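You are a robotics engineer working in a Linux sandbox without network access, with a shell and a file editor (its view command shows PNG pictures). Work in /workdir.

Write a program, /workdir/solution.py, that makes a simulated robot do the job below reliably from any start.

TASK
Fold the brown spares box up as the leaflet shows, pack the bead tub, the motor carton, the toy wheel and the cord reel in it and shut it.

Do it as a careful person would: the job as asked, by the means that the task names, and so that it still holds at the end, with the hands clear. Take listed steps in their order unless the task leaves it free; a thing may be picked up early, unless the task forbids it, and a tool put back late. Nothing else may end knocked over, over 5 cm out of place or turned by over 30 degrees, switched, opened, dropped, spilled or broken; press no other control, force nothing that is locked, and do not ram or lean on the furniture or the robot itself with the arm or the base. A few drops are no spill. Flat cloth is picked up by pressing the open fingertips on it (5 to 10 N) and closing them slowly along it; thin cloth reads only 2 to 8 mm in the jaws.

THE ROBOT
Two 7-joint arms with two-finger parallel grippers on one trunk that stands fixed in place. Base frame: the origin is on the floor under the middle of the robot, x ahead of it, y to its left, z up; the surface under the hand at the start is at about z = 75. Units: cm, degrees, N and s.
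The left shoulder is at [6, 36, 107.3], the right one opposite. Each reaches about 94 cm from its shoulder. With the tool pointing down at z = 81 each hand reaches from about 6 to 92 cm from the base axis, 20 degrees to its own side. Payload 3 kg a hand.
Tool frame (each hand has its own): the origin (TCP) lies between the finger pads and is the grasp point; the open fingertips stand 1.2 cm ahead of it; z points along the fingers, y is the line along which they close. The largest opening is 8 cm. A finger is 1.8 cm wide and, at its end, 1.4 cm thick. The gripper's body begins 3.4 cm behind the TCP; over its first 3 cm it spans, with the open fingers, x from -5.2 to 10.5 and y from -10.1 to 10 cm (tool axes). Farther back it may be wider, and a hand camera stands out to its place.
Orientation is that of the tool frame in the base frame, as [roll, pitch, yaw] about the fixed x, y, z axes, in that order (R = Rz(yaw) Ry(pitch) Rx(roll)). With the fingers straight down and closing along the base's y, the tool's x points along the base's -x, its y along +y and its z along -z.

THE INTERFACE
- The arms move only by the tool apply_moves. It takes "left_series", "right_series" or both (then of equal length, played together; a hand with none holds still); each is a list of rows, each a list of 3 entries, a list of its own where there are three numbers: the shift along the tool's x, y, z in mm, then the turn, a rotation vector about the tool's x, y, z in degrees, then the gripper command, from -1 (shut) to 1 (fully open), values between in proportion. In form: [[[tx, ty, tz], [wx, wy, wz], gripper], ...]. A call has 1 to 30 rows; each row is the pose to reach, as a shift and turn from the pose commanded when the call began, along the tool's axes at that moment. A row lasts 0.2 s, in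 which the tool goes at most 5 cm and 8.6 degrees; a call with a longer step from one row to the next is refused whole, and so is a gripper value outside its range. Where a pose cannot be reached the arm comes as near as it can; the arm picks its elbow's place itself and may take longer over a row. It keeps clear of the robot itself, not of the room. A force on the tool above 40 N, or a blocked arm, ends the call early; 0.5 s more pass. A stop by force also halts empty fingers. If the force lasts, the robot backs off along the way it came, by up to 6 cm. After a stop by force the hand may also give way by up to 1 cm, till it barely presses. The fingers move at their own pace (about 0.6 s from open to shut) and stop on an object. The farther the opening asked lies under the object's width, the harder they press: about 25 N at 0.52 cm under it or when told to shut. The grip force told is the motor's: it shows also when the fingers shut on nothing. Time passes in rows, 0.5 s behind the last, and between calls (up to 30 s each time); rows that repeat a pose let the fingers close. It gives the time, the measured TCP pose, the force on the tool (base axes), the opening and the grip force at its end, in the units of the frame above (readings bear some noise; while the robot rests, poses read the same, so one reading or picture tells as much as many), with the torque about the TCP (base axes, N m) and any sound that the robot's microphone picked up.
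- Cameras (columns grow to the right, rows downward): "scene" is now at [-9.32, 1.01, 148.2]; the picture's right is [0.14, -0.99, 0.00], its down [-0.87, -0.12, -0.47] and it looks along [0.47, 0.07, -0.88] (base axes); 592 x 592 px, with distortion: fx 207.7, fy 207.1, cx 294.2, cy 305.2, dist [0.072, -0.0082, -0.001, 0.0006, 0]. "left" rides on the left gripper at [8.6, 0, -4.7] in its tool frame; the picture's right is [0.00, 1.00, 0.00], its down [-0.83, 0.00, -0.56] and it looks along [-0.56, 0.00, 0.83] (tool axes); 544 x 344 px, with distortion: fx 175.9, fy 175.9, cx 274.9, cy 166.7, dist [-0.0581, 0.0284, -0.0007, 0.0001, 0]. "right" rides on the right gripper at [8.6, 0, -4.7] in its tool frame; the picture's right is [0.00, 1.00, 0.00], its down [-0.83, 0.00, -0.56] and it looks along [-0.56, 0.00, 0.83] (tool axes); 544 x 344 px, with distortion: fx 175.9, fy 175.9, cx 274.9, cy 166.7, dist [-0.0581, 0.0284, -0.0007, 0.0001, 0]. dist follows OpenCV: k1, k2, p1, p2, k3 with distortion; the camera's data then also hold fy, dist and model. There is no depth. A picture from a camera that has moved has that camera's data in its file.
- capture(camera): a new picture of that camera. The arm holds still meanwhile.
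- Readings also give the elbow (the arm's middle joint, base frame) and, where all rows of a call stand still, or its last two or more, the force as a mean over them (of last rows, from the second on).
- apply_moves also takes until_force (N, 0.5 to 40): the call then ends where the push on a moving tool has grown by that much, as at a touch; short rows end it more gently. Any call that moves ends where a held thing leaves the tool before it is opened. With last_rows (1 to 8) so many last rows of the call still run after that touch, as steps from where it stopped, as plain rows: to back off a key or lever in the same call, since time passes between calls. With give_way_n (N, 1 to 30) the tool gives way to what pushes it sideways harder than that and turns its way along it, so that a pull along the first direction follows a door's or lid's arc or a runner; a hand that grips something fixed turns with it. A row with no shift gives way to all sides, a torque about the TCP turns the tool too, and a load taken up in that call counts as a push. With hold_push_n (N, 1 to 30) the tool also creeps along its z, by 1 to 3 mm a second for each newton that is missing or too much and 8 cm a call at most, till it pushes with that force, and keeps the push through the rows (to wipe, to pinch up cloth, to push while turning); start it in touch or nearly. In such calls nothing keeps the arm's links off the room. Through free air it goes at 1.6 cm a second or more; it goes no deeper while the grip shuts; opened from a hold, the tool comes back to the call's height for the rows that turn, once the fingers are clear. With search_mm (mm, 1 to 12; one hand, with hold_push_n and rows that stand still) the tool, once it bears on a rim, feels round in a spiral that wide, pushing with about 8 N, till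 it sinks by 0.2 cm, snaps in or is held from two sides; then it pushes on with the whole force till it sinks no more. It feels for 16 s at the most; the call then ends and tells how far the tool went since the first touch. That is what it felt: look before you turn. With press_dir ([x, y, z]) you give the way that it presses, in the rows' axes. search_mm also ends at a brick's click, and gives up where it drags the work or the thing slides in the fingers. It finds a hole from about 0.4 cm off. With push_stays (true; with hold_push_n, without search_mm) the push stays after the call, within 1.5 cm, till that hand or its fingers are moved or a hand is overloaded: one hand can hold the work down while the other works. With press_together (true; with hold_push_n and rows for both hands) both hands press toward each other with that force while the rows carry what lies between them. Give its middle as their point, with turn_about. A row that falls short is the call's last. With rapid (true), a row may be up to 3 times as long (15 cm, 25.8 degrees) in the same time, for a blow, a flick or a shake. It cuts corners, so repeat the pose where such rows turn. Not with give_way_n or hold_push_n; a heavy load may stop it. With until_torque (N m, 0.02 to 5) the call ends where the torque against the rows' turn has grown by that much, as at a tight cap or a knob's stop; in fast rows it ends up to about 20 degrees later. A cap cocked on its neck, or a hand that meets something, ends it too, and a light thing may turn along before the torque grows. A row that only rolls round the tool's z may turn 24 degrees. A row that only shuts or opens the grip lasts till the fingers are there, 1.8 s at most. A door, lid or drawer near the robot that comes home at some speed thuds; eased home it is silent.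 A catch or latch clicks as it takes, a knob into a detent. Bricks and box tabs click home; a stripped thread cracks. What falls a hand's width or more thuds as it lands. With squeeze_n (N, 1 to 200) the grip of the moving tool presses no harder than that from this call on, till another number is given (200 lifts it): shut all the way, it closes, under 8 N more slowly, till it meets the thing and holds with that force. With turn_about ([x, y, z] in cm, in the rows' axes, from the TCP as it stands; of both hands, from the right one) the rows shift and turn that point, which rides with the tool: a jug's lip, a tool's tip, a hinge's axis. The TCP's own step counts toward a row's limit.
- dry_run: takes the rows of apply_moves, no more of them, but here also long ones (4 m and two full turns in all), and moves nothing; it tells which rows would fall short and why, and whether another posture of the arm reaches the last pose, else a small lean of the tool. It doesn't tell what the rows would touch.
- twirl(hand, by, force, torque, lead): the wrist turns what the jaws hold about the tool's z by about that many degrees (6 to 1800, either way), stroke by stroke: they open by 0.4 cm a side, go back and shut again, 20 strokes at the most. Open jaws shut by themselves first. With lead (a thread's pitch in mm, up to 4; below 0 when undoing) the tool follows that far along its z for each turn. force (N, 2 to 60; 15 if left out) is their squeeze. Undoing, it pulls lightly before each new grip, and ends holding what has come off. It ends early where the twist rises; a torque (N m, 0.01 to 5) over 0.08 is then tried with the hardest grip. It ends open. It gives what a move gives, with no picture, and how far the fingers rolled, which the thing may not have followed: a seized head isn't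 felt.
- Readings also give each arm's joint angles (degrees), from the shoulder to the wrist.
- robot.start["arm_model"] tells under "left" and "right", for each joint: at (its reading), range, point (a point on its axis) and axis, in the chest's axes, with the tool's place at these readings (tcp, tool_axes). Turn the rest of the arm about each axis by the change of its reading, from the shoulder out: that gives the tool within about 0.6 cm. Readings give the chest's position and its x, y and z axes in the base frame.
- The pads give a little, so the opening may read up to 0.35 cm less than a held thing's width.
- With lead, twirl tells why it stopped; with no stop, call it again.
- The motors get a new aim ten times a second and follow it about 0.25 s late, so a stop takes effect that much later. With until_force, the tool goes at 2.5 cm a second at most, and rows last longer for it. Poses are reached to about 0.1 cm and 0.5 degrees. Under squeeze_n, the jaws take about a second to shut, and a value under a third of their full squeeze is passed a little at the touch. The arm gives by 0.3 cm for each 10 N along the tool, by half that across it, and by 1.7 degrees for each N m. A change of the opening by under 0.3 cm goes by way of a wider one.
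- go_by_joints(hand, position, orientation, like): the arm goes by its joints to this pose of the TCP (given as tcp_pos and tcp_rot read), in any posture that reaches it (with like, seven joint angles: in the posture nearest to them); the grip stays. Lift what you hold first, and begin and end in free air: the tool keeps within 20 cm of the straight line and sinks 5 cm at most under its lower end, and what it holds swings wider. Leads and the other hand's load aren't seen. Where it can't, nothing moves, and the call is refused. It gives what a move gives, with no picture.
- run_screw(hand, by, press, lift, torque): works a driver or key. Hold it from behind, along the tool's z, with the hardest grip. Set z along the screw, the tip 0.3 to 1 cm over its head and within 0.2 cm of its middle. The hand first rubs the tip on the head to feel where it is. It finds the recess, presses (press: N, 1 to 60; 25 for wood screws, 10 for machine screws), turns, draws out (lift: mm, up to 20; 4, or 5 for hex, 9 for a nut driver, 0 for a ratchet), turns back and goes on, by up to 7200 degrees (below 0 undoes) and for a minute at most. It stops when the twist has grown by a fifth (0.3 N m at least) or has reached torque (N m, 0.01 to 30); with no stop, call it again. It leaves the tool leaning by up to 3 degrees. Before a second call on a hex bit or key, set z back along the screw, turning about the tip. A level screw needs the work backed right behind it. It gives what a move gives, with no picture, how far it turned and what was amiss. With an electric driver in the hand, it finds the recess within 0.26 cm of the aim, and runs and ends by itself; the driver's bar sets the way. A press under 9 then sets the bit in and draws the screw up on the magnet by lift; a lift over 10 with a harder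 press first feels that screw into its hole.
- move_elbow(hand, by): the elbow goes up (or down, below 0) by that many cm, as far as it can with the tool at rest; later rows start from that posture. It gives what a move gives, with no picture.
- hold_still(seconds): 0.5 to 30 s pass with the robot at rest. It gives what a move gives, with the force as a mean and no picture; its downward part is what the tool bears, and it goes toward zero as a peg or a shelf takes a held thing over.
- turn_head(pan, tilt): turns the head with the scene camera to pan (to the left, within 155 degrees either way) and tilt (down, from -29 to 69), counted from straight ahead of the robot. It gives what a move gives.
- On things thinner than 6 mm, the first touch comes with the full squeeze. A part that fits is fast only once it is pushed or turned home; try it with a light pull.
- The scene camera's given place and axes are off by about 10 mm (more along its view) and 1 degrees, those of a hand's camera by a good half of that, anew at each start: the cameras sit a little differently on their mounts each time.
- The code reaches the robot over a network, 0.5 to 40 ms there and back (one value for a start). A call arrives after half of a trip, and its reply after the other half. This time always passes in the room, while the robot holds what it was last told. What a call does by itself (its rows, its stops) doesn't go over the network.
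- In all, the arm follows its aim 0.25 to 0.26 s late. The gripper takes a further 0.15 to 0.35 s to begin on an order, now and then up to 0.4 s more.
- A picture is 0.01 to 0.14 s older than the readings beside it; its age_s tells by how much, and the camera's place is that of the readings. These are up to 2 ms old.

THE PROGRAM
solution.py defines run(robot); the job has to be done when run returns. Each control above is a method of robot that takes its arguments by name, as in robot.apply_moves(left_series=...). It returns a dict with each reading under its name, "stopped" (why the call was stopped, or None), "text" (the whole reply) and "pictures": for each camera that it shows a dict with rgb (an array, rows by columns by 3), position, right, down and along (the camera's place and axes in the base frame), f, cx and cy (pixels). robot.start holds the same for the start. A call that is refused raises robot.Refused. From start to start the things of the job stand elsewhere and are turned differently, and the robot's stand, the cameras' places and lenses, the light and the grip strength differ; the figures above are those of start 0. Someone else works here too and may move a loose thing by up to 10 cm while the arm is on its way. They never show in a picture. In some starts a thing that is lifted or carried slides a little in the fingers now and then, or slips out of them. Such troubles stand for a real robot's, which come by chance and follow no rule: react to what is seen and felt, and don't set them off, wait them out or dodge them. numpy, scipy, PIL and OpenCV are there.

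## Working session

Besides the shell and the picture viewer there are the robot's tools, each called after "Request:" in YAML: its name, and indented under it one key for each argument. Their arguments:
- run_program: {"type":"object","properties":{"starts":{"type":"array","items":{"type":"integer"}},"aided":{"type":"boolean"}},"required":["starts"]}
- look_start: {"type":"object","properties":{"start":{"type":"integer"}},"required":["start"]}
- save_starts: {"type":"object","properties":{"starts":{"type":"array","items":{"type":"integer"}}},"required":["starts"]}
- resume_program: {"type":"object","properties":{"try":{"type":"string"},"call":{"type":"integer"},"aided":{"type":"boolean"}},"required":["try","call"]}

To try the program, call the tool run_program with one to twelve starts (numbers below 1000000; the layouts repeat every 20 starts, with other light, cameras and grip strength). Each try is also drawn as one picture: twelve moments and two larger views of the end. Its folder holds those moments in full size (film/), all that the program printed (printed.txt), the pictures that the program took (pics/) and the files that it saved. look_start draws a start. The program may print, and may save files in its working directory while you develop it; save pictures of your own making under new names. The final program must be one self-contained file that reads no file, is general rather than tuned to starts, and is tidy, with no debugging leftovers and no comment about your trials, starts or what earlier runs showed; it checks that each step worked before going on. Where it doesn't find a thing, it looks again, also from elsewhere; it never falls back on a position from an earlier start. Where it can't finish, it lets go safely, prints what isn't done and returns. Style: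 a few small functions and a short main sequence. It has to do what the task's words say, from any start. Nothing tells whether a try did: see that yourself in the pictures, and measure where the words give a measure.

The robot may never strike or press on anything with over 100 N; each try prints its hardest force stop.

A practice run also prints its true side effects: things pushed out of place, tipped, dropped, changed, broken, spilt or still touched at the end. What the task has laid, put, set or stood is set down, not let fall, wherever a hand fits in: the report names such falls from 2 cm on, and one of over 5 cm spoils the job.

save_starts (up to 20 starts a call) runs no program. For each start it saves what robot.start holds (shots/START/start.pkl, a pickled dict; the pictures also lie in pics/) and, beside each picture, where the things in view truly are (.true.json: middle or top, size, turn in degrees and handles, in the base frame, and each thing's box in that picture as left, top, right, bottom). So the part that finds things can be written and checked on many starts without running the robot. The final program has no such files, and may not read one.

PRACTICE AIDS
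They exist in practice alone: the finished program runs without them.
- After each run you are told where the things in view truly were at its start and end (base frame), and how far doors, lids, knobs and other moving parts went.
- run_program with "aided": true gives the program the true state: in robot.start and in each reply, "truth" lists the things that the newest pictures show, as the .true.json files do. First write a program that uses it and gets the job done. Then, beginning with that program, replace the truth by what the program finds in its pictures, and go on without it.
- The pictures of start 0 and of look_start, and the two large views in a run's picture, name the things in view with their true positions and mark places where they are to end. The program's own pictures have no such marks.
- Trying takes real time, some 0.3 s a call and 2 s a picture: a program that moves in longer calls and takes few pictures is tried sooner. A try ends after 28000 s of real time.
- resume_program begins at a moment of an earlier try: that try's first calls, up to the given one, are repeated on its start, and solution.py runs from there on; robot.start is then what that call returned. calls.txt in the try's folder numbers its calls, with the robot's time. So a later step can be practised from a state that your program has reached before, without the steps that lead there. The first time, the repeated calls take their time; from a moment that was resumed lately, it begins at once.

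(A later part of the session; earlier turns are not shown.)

```bash
cd /workdir; ls; ls src; cat src/a_head.py; cat src/b_vision.py
```

```text
base.py
core.py
e1.py
e2.py
e3.py
e4.py
e5.py
e6.py
edge0.py
edges.json
geo.py
lib.py
m.py
pics
poses.json
runs
shots
show.py
solution.py
src
start0
steps.py
steps_old.py
t1.py
t2.py
v
a_head.py
b_vision.py
"""Fold the spares box as its leaflet shows, pack the four things in it and shut it.

Box frame: origin on the bench under the middle of the floor, v toward the lid, u across
(toward the robot while the lid points sideways). Units are cm and degrees.
"""
import cv2
import numpy as np
from scipy.optimize import least_squares
from scipy.spatial.transform import Rotation

U, V, UP = np.eye(3)
HANDS = {'left': 1, 'right': -1}
BENCH = 75.0
CARD = 0.3


class Stuck(Exception):
    """A step did not work."""


def vec(*values):
    return np.array(values if len(values) > 1 else values[0], float)


def sin(degrees):
    return np.sin(np.radians(degrees))


def cos(degrees):
    return np.cos(np.radians(degrees))


def rot(axis, degrees):
    cross = np.cross(np.eye(3), axis)
    return np.eye(3) + sin(degrees) * cross + (1 - cos(degrees)) * cross @ cross


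def frame(z, x):
    """Tool axes with the fingers along z and the camera toward x."""
    return np.column_stack([x, np.cross(z, x), z])


def span(first, last, step=6):
    return np.linspace(first, last, int(abs(last - first) / step) + 2)


def expect(condition, trouble):
    if not condition:
        raise Stuck(trouble)


# ---------------------------------------------------------------- the box

def both_halves(*corners):
    return [(-u, v) for u, v in corners[::-1]] + list(corners)


def die_cut():
    """name: (parent, point on the crease, direction away from it, outline), in the flat."""
    panels = {
        'floor': (None, None, None, both_halves((8.65, -8.15), (8.65, 8.17))),
        'front': ('floor', (0, -8.15), -V, both_halves((8.5, -8.15), (8.5, -13.45))),
        'top': ('front', (0, -13.45), -V, both_halves((8.35, -13.45), (8.35, -14.12))),
        'inner': ('top', (0, -14.12), -V, both_halves((8.35, -14.12), (8.05, -19.25))),
        'back': ('floor', (0, 8.17), V, both_halves((8.5, 8.17), (8.5, 13.47))),
        'lid': ('back', (0, 13.47), V, both_halves((8.2, 13.47), (8.2, 28.78))),
        'flap': ('lid', (0, 28.78), V, both_halves((7.7, 28.78), (6.5, 33.15)))}
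    for s in (1, -1):
        side = [(8.65, -7.82), (13.95, -7.82), (13.95, 7.82), (8.65, 7.82)]
        ear = [(8.8, 7.82), (13.75, 7.82), (13.75, 11.9), (12.8, 13.8), (8.8, 13.8)]
        wing = [(8.2, 13.9), (9.9, 14.9), (11.3, 16.5), (12.6, 18.9), (12.6, 26.3), (8.2, 28)]
        panels['side', s] = ('floor', (8.65 * s, 0), s * U, [(u * s, v) for u, v in side])
        panels['wing', s] = ('lid', (8.2 * s, 0), s * U, [(u * s, v) for u, v in wing])
        for e in (1, -1):
            panels['ear', s, e] = (('side', s), (0, 7.82 * e), e * V,
                                   [(u * s, v * e) for u, v in ear])
    return panels


PANELS = die_cut()


class Box:
    """Place and crease angles of the box; side is 1 with the lid to the robot's right."""

    def __init__(self, x, y, yaw, side, folds=None):
        self.x, self.y, self.yaw, self.side = x, y, yaw, side
        self.folds = {name: 0.0 for name in PANELS} | (folds or {})
        self.origin = vec(x, y, BENCH)
        self.axes = rot(UP, yaw) @ np.diag([-1.0, -side, 1.0])
        self.front_hand, self.lid_hand = list(HANDS)[::side]

    def at(self, x, y, yaw):
        return Box(x, y, yaw, self.side, self.folds)

    def folded(self, folds):
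        return Box(self.x, self.y, self.yaw, self.side, self.folds | folds)

    def point(self, *uvz):
        return self.origin + vec(*uvz) @ self.axes.T

    def local(self, point):
        return (point - self.origin) @ self.axes

    def tool(self, point, z, x, opening=None):
        """Waypoint for a hand from its place and axes in the box frame."""
        return self.point(point), frame(self.axes @ z, self.axes @ x), opening

    def panel_frames(self):
        """For each panel the turn and shift that take flat points to the base frame."""
        frames = {}
        for name, (parent, crease, away, _) in PANELS.items():
            if parent is None:
                frames[name] = self.axes, self.origin
                continue
            axes, shift = frames[parent]
            pivot, turn = vec(*crease, CARD / 2), rot(np.cross(away, UP), self.folds[name])
            frames[name] = axes @ turn, shift + axes @ (pivot - turn @ pivot)
        return frames

    def place(self, flat_points):
        """Base-frame positions of {panel: points in the flat}, in one array."""
        frames = self.panel_frames()
        return np.vstack([points @ frames[name][0].T + frames[name][1]
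                          for name, points in flat_points.items()])


# ---------------------------------------------------------------- seeing

class View:
    """A hand camera's picture, with its colours relative to the bench."""

    def __init__(self, picture, hand, bench_tint=None):
        self.hand, self.picture = hand, picture
        self.rgb = picture['rgb'].astype(np.float32)
        self.mount = np.zeros(6)
        logs = np.log(cv2.GaussianBlur(self.rgb, (0, 0), 0.8) + 4)
        tint = logs[..., :1] - logs[..., 1:]
        if bench_tint is None:
            grid = np.mgrid[48:72:1, 0:45:1, 0:1].reshape(3, -1).T * (1, HANDS[hand], 1)
            pixels = self.project(grid + BENCH * UP)
            light = sample(logs, pixels).sum(-1)
            bench_tint = np.median(sample(tint, pixels)[light > np.percentile(light, 70)], axis=0)
        self.bench_tint = bench_tint
        self.red_green, self.red_blue = np.moveaxis(tint - bench_tint, -1, 0)
        self.brown = (np.clip((self.red_blue - 0.1) / 0.12, 0, 1) * (self.red_blue < 0.7)
                      * np.clip((self.red_green - 0.02) / 0.04, 0, 1))

    def project(self, points, mount=None):
        """Pixels of base-frame points; mount is the camera's shift and turn on its bracket."""
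        p, mount = self.picture, self.mount if mount is None else mount
        local = (points - p['position']) @ vec(p['right'], p['down'], p['along']).T - mount[:3]
        local = local @ Rotation.from_rotvec(mount[3:], degrees=True).as_matrix()
        x, y = np.moveaxis(np.clip(local[..., :2] / np.maximum(local[..., 2:], 1), -2, 2), -1, 0)
        k1, k2, p1, p2, k3 = p['dist']
        r = x * x + y * y
        gain = 1 + r * (k1 + r * (k2 + r * k3))
        return np.stack([p['cx'] + p['f'] * (x * gain + 2 * p1 * x * y + p2 * (r + 2 * x * x)),
                         p['cy'] + p['fy'] * (y * gain + p1 * (r + 2 * y * y) + 2 * p2 * x * y)], -1)

    def shows(self, pixels, margin=0):
        size = vec(self.brown.shape[::-1])
        return np.all((pixels > margin) & (pixels < size - 1 - margin), axis=-1)


def sample(image, pixels):
    rows = pixels.astype(np.float32).reshape(len(pixels), -1, 2)
    values = cv2.remap(image, rows, None, cv2.INTER_LINEAR)
    return values.reshape(pixels.shape[:-1] + image.shape[2:])


def rim_points(outline, step=0.8):
    """Points along a panel's edges on both faces, each followed by one a little farther on."""
    corners = np.column_stack([outline, np.zeros(len(outline))])
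    pairs = []
    for a, b in zip(corners, np.roll(corners, -1, axis=0)):
        count = int(np.linalg.norm(b - a) / step) + 1
        pairs += [[a + (b - a) * (i + k) / count + z * UP for k in (0.5, 0.6)]
                  for z in (0, CARD) for i in range(count)]
    return np.reshape(pairs, (-1, 3))


def face_points(outline, step=1.5):
    grid = np.mgrid[-13.5:14:step, -19:34:step].reshape(2, -1).T
    inside = [cv2.pointPolygonTest(np.float32(outline), tuple(p), False) > 0 for p in grid]
    return np.column_stack([grid, np.full(len(grid), CARD / 2)])[inside]


RIMS = {name: rim_points(panel[3]) for name, panel in PANELS.items()}
FACES = {name: face_points(panel[3]) for name, panel in PANELS.items()}


def silhouette(view, box, zoom=3):
    """Mask of the modelled box in a view, enlarged by zoom."""
    mask = np.zeros(np.multiply(view.brown.shape, zoom), np.uint8)
    for name, (axes, shift) in box.panel_frames().items():
        corners = np.pad(PANELS[name][3], ((0, 0), (0, 1)))
        points = np.vstack([corners, corners + CARD * UP, RIMS[name]]) @ axes.T + shift
        hull = cv2.convexHull(np.round(view.project(points) * zoom).astype(np.int32))
        cv2.fillConvexPoly(mask, hull, 1)
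    return mask


def contour(view, box):
    """Indices, pixels and outward normals of the rim points that lie on the silhouette."""
    pixels, onward = view.project(box.place(RIMS)).reshape(-1, 2, 2).transpose(1, 0, 2)
    along = onward - pixels
    normals = along[:, ::-1] * (1, -1) / (np.linalg.norm(along, axis=1, keepdims=True) + 1e-9)
    mask = silhouette(view, box).astype(np.float32)
    covered = lambda *steps: np.mean([sample(mask, 3 * (pixels + k * normals)) for k in steps], 0)
    normals[covered(1, 3) > covered(-1, -3)] *= -1
    free = (covered(0.6, 2, 4) < 0.1) & (covered(-1, -3) > 0.9) & view.shows(pixels, 6)
    return np.flatnonzero(free), pixels[free], normals[free]


def card_edges(view, box, reach):
    """Where the card really ends near the modelled contour: indices, pixels, normals, share."""
    index, pixels, normals = contour(view, box)
    if not len(index):
        return index, pixels, normals
    ray = lambda start, steps: start[:, None] + normals[:, None] * steps[:, None]
    steps = np.arange(-reach - 3.0, reach + 4)
    brown = sample(view.brown, ray(pixels, steps))
    drop = cv2.filter2D(brown, -1, np.float32([[1, 1, 1, 0, -1, -1, -1]]) / 3)[:, 3:-3]
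    best = np.argmax(drop - 0.01 * abs(steps[3:-3]), axis=1)
    pixels = pixels + normals * steps[3 + best, None]
    colours = sample(view.rgb, ray(pixels, np.arange(-3, 3.1, 0.5)))
    inside, outside = colours[:, :2].mean(1, keepdims=True), colours[:, -2:].mean(1, keepdims=True)
    contrast = np.sum((inside - outside) ** 2, -1) + 1
    card = np.clip(np.sum((colours - outside) * (inside - outside), -1) / contrast, 0, 1)
    pixels = pixels + normals * (card.sum(1, keepdims=True) / 2 - 3.25)
    good = (drop.max(1) > 0.5) & view.shows(pixels, 4) & (outside.sum((1, 2)) > inside.sum((1, 2)))
    return index[good], pixels[good], normals[good]


def search(views, box, reach, step, turns):
    """The place near the box's supposed one at which it covers most brown."""
    shifts = np.mgrid[-reach:reach + 0.1:step, -reach:reach + 0.1:step, 0:1].reshape(3, -1).T
    scores = []
    for turn in turns:
        points = box.at(box.x, box.y, box.yaw + turn).place(FACES)[::3] + shifts[:, None]
        brown = np.max([sample(view.brown, view.project(points)) for view in views], axis=0)
        scores.append(brown.mean(1) - 0.004 * np.linalg.norm(shifts, axis=1) / step)
    turn, shift = np.unravel_index(np.argmax(scores), np.shape(scores))
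    return box.at(*(box.origin + shifts[shift])[:2], box.yaw + turns[turn])


def fit(views, box, loose=None, calibrate=False):
    """Fit the box's place, its loose creases {name: doubt} and, if asked, the camera mounts.

    Returns the box and the share of its contour that agrees with the pictures.
    """
    loose = loose or {}
    start = vec([box.x, box.y, box.yaw] + [box.folds[name] for name in loose] + [0] * 12 * calibrate)
    doubt = vec([3, 3, 10] + list(loose.values()) + [0.5] * 12 * calibrate)

    def unpack(values):
        mounts = dict(zip(HANDS, values[-12:].reshape(2, 6))) if calibrate else {}
        return box.at(*values[:3]).folded(dict(zip(loose, values[3:]))), mounts

    def misfit(values):
        trial, mounts = unpack(values)
        rims = trial.place(RIMS)[::2]
        return np.concatenate([
            np.sum((view.project(rims[index], mounts.get(view.hand)) - pixels) * normals, 1)
            for view, (index, pixels, normals) in zip(views, edges)])

    values = start
    for reach in (14, 10, 6, 4, 3):
        edges = [card_edges(view, unpack(values)[0], reach) for view in views]
        soften = lambda e: np.sign(e) * np.sqrt(np.log1p((e * 4 / reach) ** 2)) * reach / 4
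        values = least_squares(lambda v: np.append(soften(misfit(v)), (v - start) / doubt),
                               values, x_scale=doubt, max_nfev=6).x
        for view in views:
            view.mount = unpack(values)[1].get(view.hand, view.mount)
    found = unpack(values)[0]
    expected = sum(len(contour(view, found)[0]) for view in views)
    return found, np.sum(abs(misfit(values)) < 1.5) / max(expected, 50)


def find_blank(views):
    """The flat blank, anywhere on the bench before the robot."""
    rough = search(views, Box(56, 0, 0, 1), 27, 3, np.arange(-90, 270, 10))
    box = search(views, rough, 3, 1, np.arange(-8, 9, 4))
    side = 1 if box.yaw < 90 else -1
    return Box(box.x, box.y, box.yaw - 90 * (1 - side), side)
```

```bash
cd /workdir; cat base.py; cat steps.py
```

```text
import numpy as np, cv2, time
from scipy.spatial.transform import Rotation as Rot
np.set_printoptions(precision=1,suppress=True,linewidth=200)
A=lambda *a: np.array(a if len(a)>1 else a[0],float)
U,V,UP=np.eye(3)
sin=lambda d: np.sin(np.radians(d)); cos=lambda d: np.cos(np.radians(d))
def unit(v): v=np.array(v,float); return v/np.linalg.norm(v)
def rot(axis,deg): return Rot.from_rotvec(unit(axis)*np.radians(deg)).as_matrix()
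def frame(z,x):
    z=unit(z); x=np.array(x,float); x=unit(x-z*(x@z)); return np.column_stack([x,np.cross(z,x),z])
class Abort(Exception): pass
def run(robot):
    try: main(robot)
    except Abort: print('aborted')
class Bot:
    def __init__(s,robot):
        s.r=robot; s.last=robot.start; s.cmd={}; s.w={}; s.n=0; s.truth={}; s.stops=0; s.allow=0
        for h in ('left','right'):
            s.sync(h); s.w[h]=min(8,s.last[h+'_width']) if s.last[h+'_gripper_force']<5 else 0
        s.note(robot.start)
    def note(s,r):
        s.last={**s.last,**r}; s.n+=1
        if 'heard:' in r.get('text',''): print('  ',s.n-1,[l for l in r['text'].split('\n') if l.startswith('heard')][0])
        for t in r.get('truth',[]) or []: s.truth[t['name'].replace('brown spares box ','')]=t
    def pose(s,h):
        return A(s.last[h+'_tcp_pos']),Rot.from_euler('xyz',s.last[h+'_tcp_rot'],degrees=True).as_matrix()
    def force(s,h): return A(s.last[h+'_ft_force'])
    def sync(s,h):
        p,R=s.pose(h); f=R.T@s.force(h)
        if np.linalg.norm(f)>2.5: p=p-R@(f*A(.015,.015,.03))
        s.cmd[h]=(p,R)
    def move(s,paths,speed=20,turn=42,**kw):
        cur={h:(*s.cmd[h],s.w[h]) for h in paths}; seq={h:[] for h in paths}
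        for i in range(len(next(iter(paths.values())))):
            nxt={};n=1
            for h,path in paths.items():
                w=list(path[i])+[None]*3
                nxt[h]=p,R,g=[c if x is None else x for x,c in zip(w,cur[h])]
                n=max(n,np.linalg.norm(p-cur[h][0])/(speed*.2),np.degrees(Rot.from_matrix(cur[h][1].T@R).magnitude())/(turn*.2))
            n=int(np.ceil(n-1e-6))
            for h in paths:
                (p0,R0,g0),(p1,R1,g1)=cur[h],nxt[h]; w=Rot.from_matrix(R0.T@R1).as_rotvec()
                for k in range(1,n+1): seq[h].append((p0+(p1-p0)*k/n,R0@Rot.from_rotvec(w*k/n).as_matrix(),g1))
            cur=nxt
        N=len(next(iter(seq.values()))); a=0
        while a<N:
            args={}
            for h in paths:
                p0,R0=s.cmd[h]
                args[h+'_series']=[[(R0.T@(p-p0)*10).tolist(),np.degrees(Rot.from_matrix(R0.T@R).as_rotvec()).tolist(),float(g/4-1)] for p,R,g in seq[h][a:a+30]]
            r=s.r.apply_moves(**args,**kw); s.note(r)
            if 'commanded pose is now' in r['text']:
                for h in s.cmd: s.cmd[h]=s.pose(h)
            if r['stopped'] and 'left the tool' in r['stopped']:
                print('  slip',s.n-1,r['stopped'][:40])
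                a+=max(1,int(r['stopped'].split('row ')[1].split()[0].strip(':,'))-2); continue
            for h in paths:
                p,R,g=seq[h][a:a+30][-1]; s.w[h]=g
                if 'commanded pose is now' in r['text']: continue
                s.cmd[h]=(p,R)
                e=np.linalg.norm(s.pose(h)[0]-p); ea=np.degrees(Rot.from_matrix(s.pose(h)[1].T@R).magnitude())
                if r['stopped'] or 'hold_push_n' in kw or 'give_way_n' in kw: s.sync(h)
                elif e>.7+.04*np.linalg.norm(s.force(h)) or ea>6:
                    print('  off by',h,round(e,2),round(ea,1),s.last[h+'_joint angles'],''); s.sync(h); print(s.dry({h:[(p,R)]})); s.stops+=1
            if s.stops>s.allow: raise Abort
            if r['stopped']:
                if 'until_force' not in kw or 'limit' in r['stopped']:
                    print('  STOP',s.n-1,r['stopped'][:90]); s.stops+=1
                    if s.stops>s.allow: raise Abort
                return r['stopped']
            a+=30
    def grip(s,h,w,**kw): s.move({h:[(None,None,w)]},**kw)
    def press(s,h,n,rows=3):
        s.move({h:[()]*rows},hold_push_n=n,press_dir=list(s.cmd[h][1].T@-UP))
    def dry(s,paths):
        args={}
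        for h,path in paths.items():
            p0,R0=s.cmd[h]
            args[h+'_series']=[[(R0.T@(w[0]-p0)*10).tolist(),np.degrees(Rot.from_matrix(R0.T@w[1]).as_rotvec()).tolist(),s.w[h]/4-1] for w in path]
        r=s.r.dry_run(**args); s.n+=1; return r['text']
    def joints(s,h,p,R,**kw):
        r=s.r.go_by_joints(hand=h,position=list(map(float,p)),orientation=Rot.from_matrix(R).as_euler('xyz',degrees=True).tolist(),**kw); s.note(r); s.cmd[h]=(A(p),R)
    def look(s,cam):
        r=s.r.capture(camera=cam); s.note(r); return r['pictures'][cam]
    def wait(s,t): s.note(s.r.hold_still(seconds=t))
SHORT={'left side':'LS','right side':'RS','left front ear':'LFE','right front ear':'RFE','left back ear':'LBE','right back ear':'RBE','front wall':'FW','wall top':'WT','inner wall':'IW','back wall':'BW','lid':'LID','left lid wing':'LW','right lid wing':'RW','lid flap':'FL'}
def angles(b):
    out=[]
    for t in b.last.get('truth',[]) or []:
        n=t['name'].replace('brown spares box ','')
        if n in SHORT and abs(t['now'])>1: out.append(f"{SHORT[n]}={t['now']:.0f}")
        if n=='brown spares box': out.append(f"box{t['centre']},{t['yaw']:.0f},{t['tilt']}".replace(' ',''))
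    return ' '.join(sorted(out))
class Box:
    """u toward the robot, v toward the lid; side=+1 with the lid on the robot's right"""
    def __init__(s,x,y,yaw,side,z=75.):
        s.o=A(x,y,z); s.yaw=yaw; s.side=side; s.M=rot(UP,yaw)@np.diag([-1.,-side,1.])
        s.F,s.L=('left','right') if side>0 else ('right','left')
    def p(s,*q): return s.o+s.M@A(*q)
    def d(s,*q): return s.M@A(*q)
    def inv(s,p): return s.M.T@(A(p)-s.o)
    def tool(s,p,z,x,*w): return (s.p(p),frame(s.d(z),s.d(x)),*w)
def true_box(b):
    t=b.truth['brown spares box']; yaw=t['yaw']
    if not hasattr(b,'side'): b.side=1 if abs(yaw)>90 else -1
    return Box(t['centre'][0],t['centre'][1],(yaw-(b.side>0)*180+180)%360-180,b.side)
def axes(cam,lean=0,out=None,roll=0):
    """finger direction z, camera direction x, and e from the inner to the outer finger"""
    out=np.cross(UP,cam) if out is None else out
    z=out*sin(roll)-UP*cos(roll)
    return z*cos(lean)-cam*sin(lean),cam*cos(lean)+z*sin(lean),out*cos(roll)+UP*sin(roll)
def tip(B,p,cam,lean=0,out=None,roll=0,w=None,off=0):
    """pose whose lowest fingertip edge, shifted by off along e, is at p"""
    z,x,e=axes(cam,lean,out,roll)
    return B.tool(A(p)-1.2*z-.9*np.sign(lean)*x-off*e,z,x,w)
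def rep(b,B,tag,j=0):
    print(b.n-1,tag,*[f"{n}{B.inv(b.pose(h)[0])}{(B.M.T@b.force(h)).round()}".replace('  ',' ') for n,h in (('F',B.F),('L',B.L))],angles(b),b.last['t'],*([b.last[h+'_joint angles'] for h in (B.F,B.L)] if j else []))
def cage(B,z,gap):
    return {h:[tip(B,(s*(14.87+gap),4,z),U,w=8)] for h,s in ((B.L,1),(B.F,-1))}
def align(b,B,edge):
    b.move(cage(B,12,1.5),speed=25); b.move(cage(B,1,1.5)); b.move(cage(B,.15,1.2),speed=2); b.move(cage(B,.15,.15),speed=3)
    B=Box(edge+10.85,B.o[1],0,B.side)
    b.move(cage(B,.15,.15),speed=6,turn=20)
    b.move({h:cage(B,.15,1)[h]+cage(B,8,1)[h] for h in (B.F,B.L)})
    return B
def finger(B,p,out,lean,cam,w=None):
    """fingers spread across out, hand leaning toward out, lowest tip edge at p"""
    z=-out*sin(lean)-UP*cos(lean); face=-out*cos(lean)+UP*sin(lean)
    return B.tool(A(p)-1.2*z+.9*np.sign(lean)*face,z,cam*out,w)
def push(B,o,out,length,th,lean,cam,r=None,over=1.3):
    z=-out*sin(lean)-UP*cos(lean); face=-out*cos(lean)+UP*sin(lean)
    along=out*cos(th)+UP*sin(th); n=-out*sin(th)+UP*cos(th); base=A(o)+UP*.15-.15*n
    if th<=90-lean: p=base+length*along+over*z-.9*face
    else: p=base+np.interp(th,(90,140),(length-over,r or length-over))*along-.9*face*np.sign(face@n)
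    return B.tool(p-1.2*z,z,cam*out,None)
def span(a,b,step=6): return np.linspace(a,b,int(abs(b-a)/step)+2)
def hold(b,h,pose,n=22):
    p,R,w=pose
    b.move({h:[(p+UP*5,R,w),(p+UP*.6,R,w)]},speed=15); b.move({h:[(p-UP*n*.03,R,w)]},speed=3)
def rise(b,h,dz,speed=15):
    b.move({h:[(b.cmd[h][0]+UP*dz,)]},speed=speed)
def sides(b,B,out):
    F,L=B.F,B.L; near=lambda th: push(B,(8.65,2,0),U,5.32,th,32,-1,r=4.2)
    b.move({F:[finger(B,(-14,2,12),-V,0,1),finger(B,(-11.5,0,8),-U,10,1)],L:[finger(B,(17,2,12),V,0,1),finger(B,(17,2,6),U,32,-1)]},speed=25)
    p,R,_=near(-2); b.move({L:[(p+B.d(2,0,0),R),(p,R)]},speed=8)
    hold(b,F,finger(B,(-11.5,0,.3),-U,10,1)); rep(b,B,'T ready')
    tilt=lambda th: push(B,(-8.65,2,0),U,22.62,th,32,-1)
    b.move({L:[tilt(t) for t in span(0,30,3)]},speed=12); 
    b.move({L:[tilt(t) for t in span(30,44,3)]},speed=12); b.look('scene'); rep(b,B,'T58')
    b.move({L:[tilt(t) for t in span(42,0,3)]+[near(-2)]},speed=15)
    rise(b,F,4,6); b.look('scene'); rep(b,B,'T done')
    hold(b,F,finger(B,(-7,0,.3),-U,10,1)); rep(b,B,'hold')
    b.move({L:[near(t) for t in span(0,90)]},speed=8); rep(b,B,'n90'); b.move({L:[near(t) for t in span(90,120,3)]},speed=3); rep(b,B,'n120'); b.move({L:[near(t) for t in span(120,153,2)]},speed=3); b.wait(15); rep(b,B,'near')
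    b.move({L:[near(t) for t in span(153,70)]},speed=10); rise(b,F,6); B=locate(b); rep(b,B,'near done')
    far=lambda th: push(B,(-8.65,0,0),-U,5.32,th,10,-1,r=4.2,over=np.interp(th,(12,25),(.7,1.3)))
    p,R,_=far(12)
    b.move({L:[finger(B,(17,2,8),U,10,-1),finger(B,(17,5,10),V,0,1),finger(B,(14,3,8),U,21,1)],F:[finger(B,(-10,-2,10),-U,0,1),finger(B,(-14,-4,10),-V,0,1),(p+B.d(-1,0,8),R)]},speed=25)
    b.move({L:[finger(B,(14,3,.3),U,21,1),finger(B,(10.6,3,.12),U,21,1)],F:[(p+B.d(-1,0,0),R)]*2},speed=10); rep(b,B,'far ready',1)
    b.move({F:[far(t) for t in span(12,130)]},speed=8); b.move({F:[far(t) for t in span(132,150,2)]}); b.wait(15); rep(b,B,'far')
    b.move({F:[far(t) for t in span(150,70)]},speed=10)
    b.move({F:[(b.cmd[F][0]+B.d(-1,-4,12),)]})
    b.move({L:[finger(B,(10.6-out,3,.3),U,21,1)]},speed=6)
    b.move({L:[(b.cmd[L][0]+B.d(3,0,0),),(b.cmd[L][0]+B.d(4,3,10),)]}); b.look('scene'); rep(b,B,'far done')
def locate(b):
    b.look('scene'); return true_box(b)
def ear(b,su,sv,top=154):
    B=locate(b); h,g=(B.F,B.L) if sv<0 else (B.L,B.F)
    def at(th,z=4.3,du=0,w=None):
        d=sv*V*cos(th)-su*U*sin(th)
        return B.tool(A(su*(8.65+du),sv*7.82,z)+4.6*d,-UP,d,w)
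    rest=lambda z: finger(B,(0,20 if sv<0 else -17,z),-sv*V,0,1,8)
    b.move({h:[at(0,10,1,4.5),at(0,4.3,1,4.5),at(0,4.3,0)],g:[rest(max(.6,B.inv(b.cmd[g][0])[2]-1.2)),rest(.6),rest(.6)]},speed=15); b.grip(h,0)
    b.move({g:[rest(-.05)]},speed=3)
    b.move({h:[at(t) for t in span(0,top,8)]}); b.wait(6); rep(b,B,'ear')
    b.move({h:[at(t) for t in span(top,88,8)]}); b.grip(h,3)
    b.move({h:[at(88,10)],g:[rest(.6)]})
def ears(b,B):
    F,L=B.F,B.L
    b.move({F:[finger(B,(0,-14,10),-V,0,1)],L:[finger(B,(0,20,8),V,0,1)]},speed=25)
    for su in (1,-1): ear(b,su,-1)
    b.move({F:[finger(B,(0,-17,9),-V,0,1,8)],L:[finger(B,(0,20,9),V,0,1)]})
    for su in (-1,1): ear(b,su,1)
    rise(b,F,8); b.look('scene'); rep(b,B,'ears')
def front_up(b,B):
    F,L=B.F,B.L
    grab=lambda du,z,w=None: B.tool((8.65+du,2,z),-UP,V,w)
    lifter=lambda th: push(B,(1,-8.15,0),-V,11.05,th,38,-1)
    low=lambda v,z=0: finger(B,(1,v,.3+z),-V,38,-1,0)
    b.move({L:[grab(1,10,4.5)],F:[finger(B,(1,-20,10),U,0,1,0)]},speed=25)
    b.move({L:[grab(.3,10),grab(.3,2.8),grab(0,2.8)],F:[low(-24,6),low(-23),low(-23)]},speed=15); b.grip(L,0)
    b.move({L:[grab(0,9)]},speed=8); b.look('scene'); rep(b,B,'lifted',1)
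    b.move({F:[low(-19.5)]},speed=6); rep(b,B,'under')
    b.move({F:[lifter(14),lifter(20)],L:[grab(0,6),grab(0,2.6)]},speed=5); rep(b,B,'down')
    b.move({F:[lifter(t) for t in span(20,90)]},speed=10); b.look('scene'); rep(b,B,'up',1)
    b.move({F:[lifter(t) for t in span(90,30)]},speed=12)
    b.move({F:[(b.cmd[F][0]+B.d(0,-4,0),)]}); rise(b,F,6)
    b.grip(L,4.5); b.move({L:[grab(.3,10)]}); b.look('scene'); rep(b,B,'front creased')

def ray(th): return -V*cos(th)+UP*sin(th)
def knee(fw,wt): return A(0,-8.15,.15)+5.3*ray(fw)+.67*ray(fw+wt)
def precrease(b,B):
    F,L=B.F,B.L
    def at(fw,wt,th,w=None,s=3.2): return B.tool(knee(fw,wt)+s*ray(th),-ray(th),U,w)
    def lift(th,s): return tip(B,A(0,-8.15,.15)+s*ray(th),U,0,-V,-25,3,1.5)
    p,R,w=lift(33,9.3)
    b.move({F:[(p+B.d(0,-3,6),R,w),(p+B.d(0,-1,0),R,w)],L:[finger(B,(0,22,10),V,15,1,8)]*2},speed=20)
    hold(b,L,finger(B,(0,22,.3),V,15,1),15)
    b.move({F:[lift(33,10),lift(45,9.6),lift(55,9),at(65,0,65)]},speed=8); rep(b,B,'entered'); b.grip(F,0); b.look('scene'); rep(b,B,'pinched')
    b.move({F:[at(np.interp(t,(65,100),(65,35)),np.interp(t,(65,80),(0,12)),t) for t in span(65,135,5)]},speed=6,turn=25); b.look('scene'); rep(b,B,'creased',1)
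    b.wait(4)
    b.move({F:[at(40,4,t) for t in span(130,90,5)]}); b.grip(F,4.3); b.move({F:[at(40,4,90,s=8)]}); b.look('scene'); rep(b,B,'free')
def front_roll(b,B):
    F,L=B.F,B.L; W=4.3
    def on(fw,wt,th,s=3.5):
        roll=np.interp(th,(190,240),(-20,0)); n=ray(th-90); e=axes(U,0,-V,roll)[2]
        p=knee(fw,wt)+ray(th)*s
        if th<200: return tip(B,p+n*(.15+.7*abs(n@e)),U,0,-V,roll,W,-W/2-.7)
        p=p+.15*n; w=min(W,(p[1]+8.35)/cos(roll))
        return tip(B,p,U,0,-V,roll,w,-w/2)
    state=lambda th: on(np.interp(th,(85,160),(40,90)),np.interp(th,(85,160,200,265),(3,8,13,70)),th)
    p,R,_=state(85)
    b.move({F:[(p+B.d(0,-2,5),R,W),(p+B.d(0,-2,0),R,W)]},speed=15)
    for a,c in ((85,160),(160,190),(190,215),(215,240),(240,265)):
        b.move({F:[state(t) for t in span(a,c,4)]},speed=5); b.look('scene'); rep(b,B,'tuck')
    rise(b,L,3)
    seat=lambda z,roll=0: B.tool((0,-7.82,z),-UP*cos(roll)-V*sin(roll),U,0)
    b.move({F:[seat(3)]*6},speed=2,squeeze_n=9); b.move({F:[seat(1.35),seat(1.3,2),seat(1.25,4),seat(1.2,6),seat(1.15,8)]},speed=.7,turn=8); rep(b,B,'seated')
    b.move({F:[seat(2.6,0)]},speed=3); b.grip(F,3,squeeze_n=200); rise(b,F,5)
def back_up(b,B):
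    F,L=B.F,B.L
    def tray(pitch):
        Q=rot(U,pitch); return B.tool(A(0,-8.3,0)+Q@A(0,.48,3.4),Q@-UP,U)
    low=lambda v,z=0: finger(B,(0,v,.3+z),V,38,-1,0)
    lifter=lambda th: push(B,(0,8.17,0),V,24.9,th,38,-1,over=2)
    b.move({F:[(*tray(0)[:2],3)]*3,L:[finger(B,(0,28,10),U,0,1,0),low(36,8),low(35.5)]},speed=20); b.grip(F,0)
    b.move({F:[tray(13)]}); b.look('scene'); rep(b,B,'pitched',1)
    b.move({L:[low(31.5)]},speed=8)
    b.move({F:[tray(0)],L:[lifter(8)]},speed=6); rep(b,B,'level')
    b.move({L:[lifter(t) for t in span(8,108)]},speed=14); b.wait(5); b.look('scene'); rep(b,B,'up',1)
    b.move({L:[lifter(t) for t in span(108,35)]},speed=14)
    b.move({L:[(b.cmd[L][0]+B.d(0,4,3),),finger(B,(0,34,26),U,0,1,6)]}); b.look('scene'); rep(b,B,'back creased')
def turn(b,B,x,y):
    F=B.F; path=[]
    for k in np.linspace(0,1,7):
        C=Box(B.o[0]+(x-B.o[0])*k,B.o[1]+(y-B.o[1])*k,B.yaw+(90*B.side-B.yaw)*k,B.side); path.append(C.tool((0,-7.82,3.9),-UP,U))
    b.move({F:path+[C.tool((0,-7.82,3.4),-UP,U)]},speed=12,turn=35); b.grip(F,3); rise(b,F,10); b.look('scene'); rep(b,C,'turned',1)
def lid_axes(al): return V*cos(al)+UP*sin(al),-V*sin(al)+UP*cos(al)
def home(b,h,p,cam):
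    b.move({h:[(p,)]},speed=25); b.joints(h,p,frame(-UP,cam),like=[0,0,0,130,0,50,0])
def flap(b,B,al=35):
    F,L=B.F,B.L
    def at(th,r,c=0,w=None,al=al):
        t,n=lid_axes(al); d=lambda a: t*cos(a)+n*sin(a)
        return B.tool(A(0,8.17,.15)+20.55*t+r*d(th)+c*d(th+90),-d(th),U,w)
    home(b,L,B.p(0,28,30),B.d(U))
    b.move({L:[at(45,5,-3.6,8,56),at(45,1.3,-3.6,8,52)]}); b.move({L:[at(45,1.3,-3.6,8,a) for a in span(52,al)]},speed=8); rep(b,B,'straddle',1)
    b.move({L:[at(45,1.5,-w/2,w) for w in span(7.2,0,.5)]+[at(45,1.6,0,0)]*4}); rep(b,B,'pinched')
    b.move({L:[at(a,1.6) for a in span(45,110)]}); b.look('scene'); rep(b,B,'swung',1)
    b.move({L:[at(a,1.6,al=38) for a in span(110,58)]}); b.grip(L,3); b.move({L:[at(58,10,al=38)]}); rep(b,B,'flap'); home(b,L,B.p(0,34,30),B.d(U))
def wings(b,B,s=10.5):
    hand={1:B.L,-1:B.F}
    def at(su,th,r,c=0,w=None,al=35):
        t,n=lid_axes(al); d=lambda a: su*U*cos(a)+n*sin(a)
        return B.tool(A(su*8.2,8.17,.15)+(5.3+s)*t+r*d(th)+c*d(th+90),-d(th),-t,w)
    jaw=lambda su,r,c,w: at(su,5,r+1.2,c-w/2,w,55)
    both=lambda f: {hand[su]:f(su) for su in hand}
    for su,h in hand.items(): home(b,h,B.p(su*24,8,28),B.d(-V))
    b.move(both(lambda su:[at(su,45,6,-3.6,8,56),at(su,45,1.3,-3.6,8,56)]),speed=25)
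    b.move(both(lambda su:[at(su,45,1.3,-3.6,8,a) for a in span(56,35)]),speed=8)
    b.move(both(lambda su:[at(su,45,1.5,-w/2,w) for w in span(7.2,0,.5)]+[at(su,45,1.5,0,0)]*4)); b.look('scene'); rep(b,B,'pinched')
    for su in (1,-1):
        h=hand[su]
        b.move({h:[at(su,a,1.6) for a in span(45,112)]}); rep(b,B,'swung',1); b.move({h:[at(su,a,1.6) for a in span(112,45)]})
    b.move(both(lambda su:[at(su,50,1.6,al=a) for a in (45,55,65,72,65,55,47)]),speed=10); rep(b,B,'raised')
    b.move(both(lambda su:[at(su,50,1.6,0,3.4,47)]*4+[at(su,50,7.5,al=47)]),speed=10); b.look('scene'); rep(b,B,'open')
def overfold(b,B,al=47,s=10.5):
    hand={1:B.L,-1:B.F}; t,n=lid_axes(al)
    def jaw(su,r,c,w,th=-2):
        d=lambda a: su*U*cos(a)+n*sin(a)
        return B.tool(A(su*8.2,8.17,.15)+(5.3+s)*t+(r+1.2)*d(th)+(c-w/2)*d(th+90),-d(th),-t,w)
    for su,h in hand.items():
        b.move({h:[jaw(su,.4,1.7,3.4,50)]*4+[jaw(su,6,1.7,3.4,50),jaw(su,7,1.5,4.2,30),jaw(su,5,.5,4.2)]},speed=12)
        b.move({h:[jaw(su,2.4,.5,4.2),jaw(su,1.5,1.4,4.2),jaw(su,.2,2.2,4.2)]},speed=3); rep(b,B,'pushed')
        b.move({h:[jaw(su,-1,2.3,4.2),jaw(su,-2.5,2,3.6)]},speed=3); rep(b,B,'inserted',1)
        b.move({h:[(jaw(su,-2.5,2-1.6*k,3.6-2.8*k)[0],None,0) for k in (0,0,.25,.5,.75,1,1,1)]},squeeze_n=20); b.look('scene'); rep(b,B,'closed'); print(b.last['left_width'],b.last['right_width'])
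    b.wait(3)
    both=lambda f: {hand[su]:f(su) for su in hand}
    b.move(both(lambda su:[(jaw(su,-2.5,.4+5*k,.8+5.7*k)[0],None,6.5) for k in (0,.3,.6,1,1,1)]),squeeze_n=200); rep(b,B,'opened')
    b.move(both(lambda su:[jaw(su,5,5.4,6.5)]),speed=6); b.look('scene'); b.look('left'); b.look('right'); rep(b,B,'wings')
def carry(b,B,C):
    F=B.F; path=[]
    for k in np.linspace(0,1,7):
        D=Box(*(B.o+(C.o-B.o)*k)[:2],B.yaw+(C.yaw-B.yaw)*k,B.side); path.append(D.tool((0,-7.82,3.9),-UP,U))
    b.move({F:[B.tool((0,-7.82,9),-UP,U,3.5),B.tool((0,-7.82,3.4),-UP,U,3.5)]},speed=15); b.grip(F,0)
    b.move({F:path+[C.tool((0,-7.82,3.4),-UP,U)]},speed=12,turn=35); b.grip(F,3); rise(b,F,10); b.look('scene'); rep(b,C,'carried',1)
def shut(b,B):
    F,L=B.F,B.L
    def front(v,z,w=4):
        zz=V*sin(62)-UP*cos(62); x=V*cos(62)+UP*sin(62)
        return B.tool(A(0,v,z)-1.2*zz-.9*x,zz,x,w)
    def pusher(v,z,roll=45,outer=1): return tip(B,(0,v,z),U,0,V,-roll,8,-4-1.4*outer)
    def on(ph,s):
        t,n=lid_axes(180-ph); p=A(0,8.17,5.45)+s*t-.15*n; roll=np.clip(ph,33,45)
        return pusher(p[1],p[2],roll,ph>45)
    low=lambda ph: pusher(1.7,5.6+6.5*np.tan(np.radians(ph)),33,0)
    home(b,F,B.p(0,-18,25),B.d(V)); home(b,L,B.p(0,36,25),B.d(U))
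    b.move({F:[front(-13,12),front(-10,4.5),front(-8.4,4.5)],L:[pusher(30,18),pusher(28,9),pusher(26,9)]},speed=12); rep(b,B,'ready',1)
    b.move({L:[pusher(12,9)]},speed=8); b.look('scene'); rep(b,B,'upright',1)
    b.move({L:[pusher(9,9.6),on(70,4.8)]},speed=5,until_force=20); b.look('scene'); rep(b,B,'wall up',1)
    b.move({L:[on(60,5.4),on(52,5.9),on(46,6.2)]},speed=5,until_force=20); b.look(F); rep(b,B,'over',1)
    b.move({L:[on(44,5.6),on(38,6.4),on(33,7),low(28),low(23)]},speed=4,until_force=20); b.look(F); rep(b,B,'low')
    b.move({F:[front(-12,4.5),front(-12,11)]},speed=8); b.look(F); rep(b,B,'free')
    b.move({F:[front(-8.5,11),front(-7.2,10)]},speed=3); rep(b,B,'flap half')
    b.move({F:[front(-6.4,9.1),front(-5.8,8.6)]},speed=3); b.look(F); rep(b,B,'flap in')
    b.move({F:[front(-6.4,7.6)],L:[low(11)]},speed=1.5); rep(b,B,'entered')
    b.move({F:[front(-12,8.5)]},speed=5); b.look(F); rep(b,B,'left')
    b.move({L:[low(-1.5)]},speed=1.5); b.look(F); rep(b,B,'down')
    b.move({L:[(b.cmd[L][0]+B.d(0,2,3),),(b.cmd[L][0]+B.d(0,8,12),)]},speed=6); b.look(F); rep(b,B,'released'); b.wait(20); b.look('scene'); rep(b,B,'end')
```

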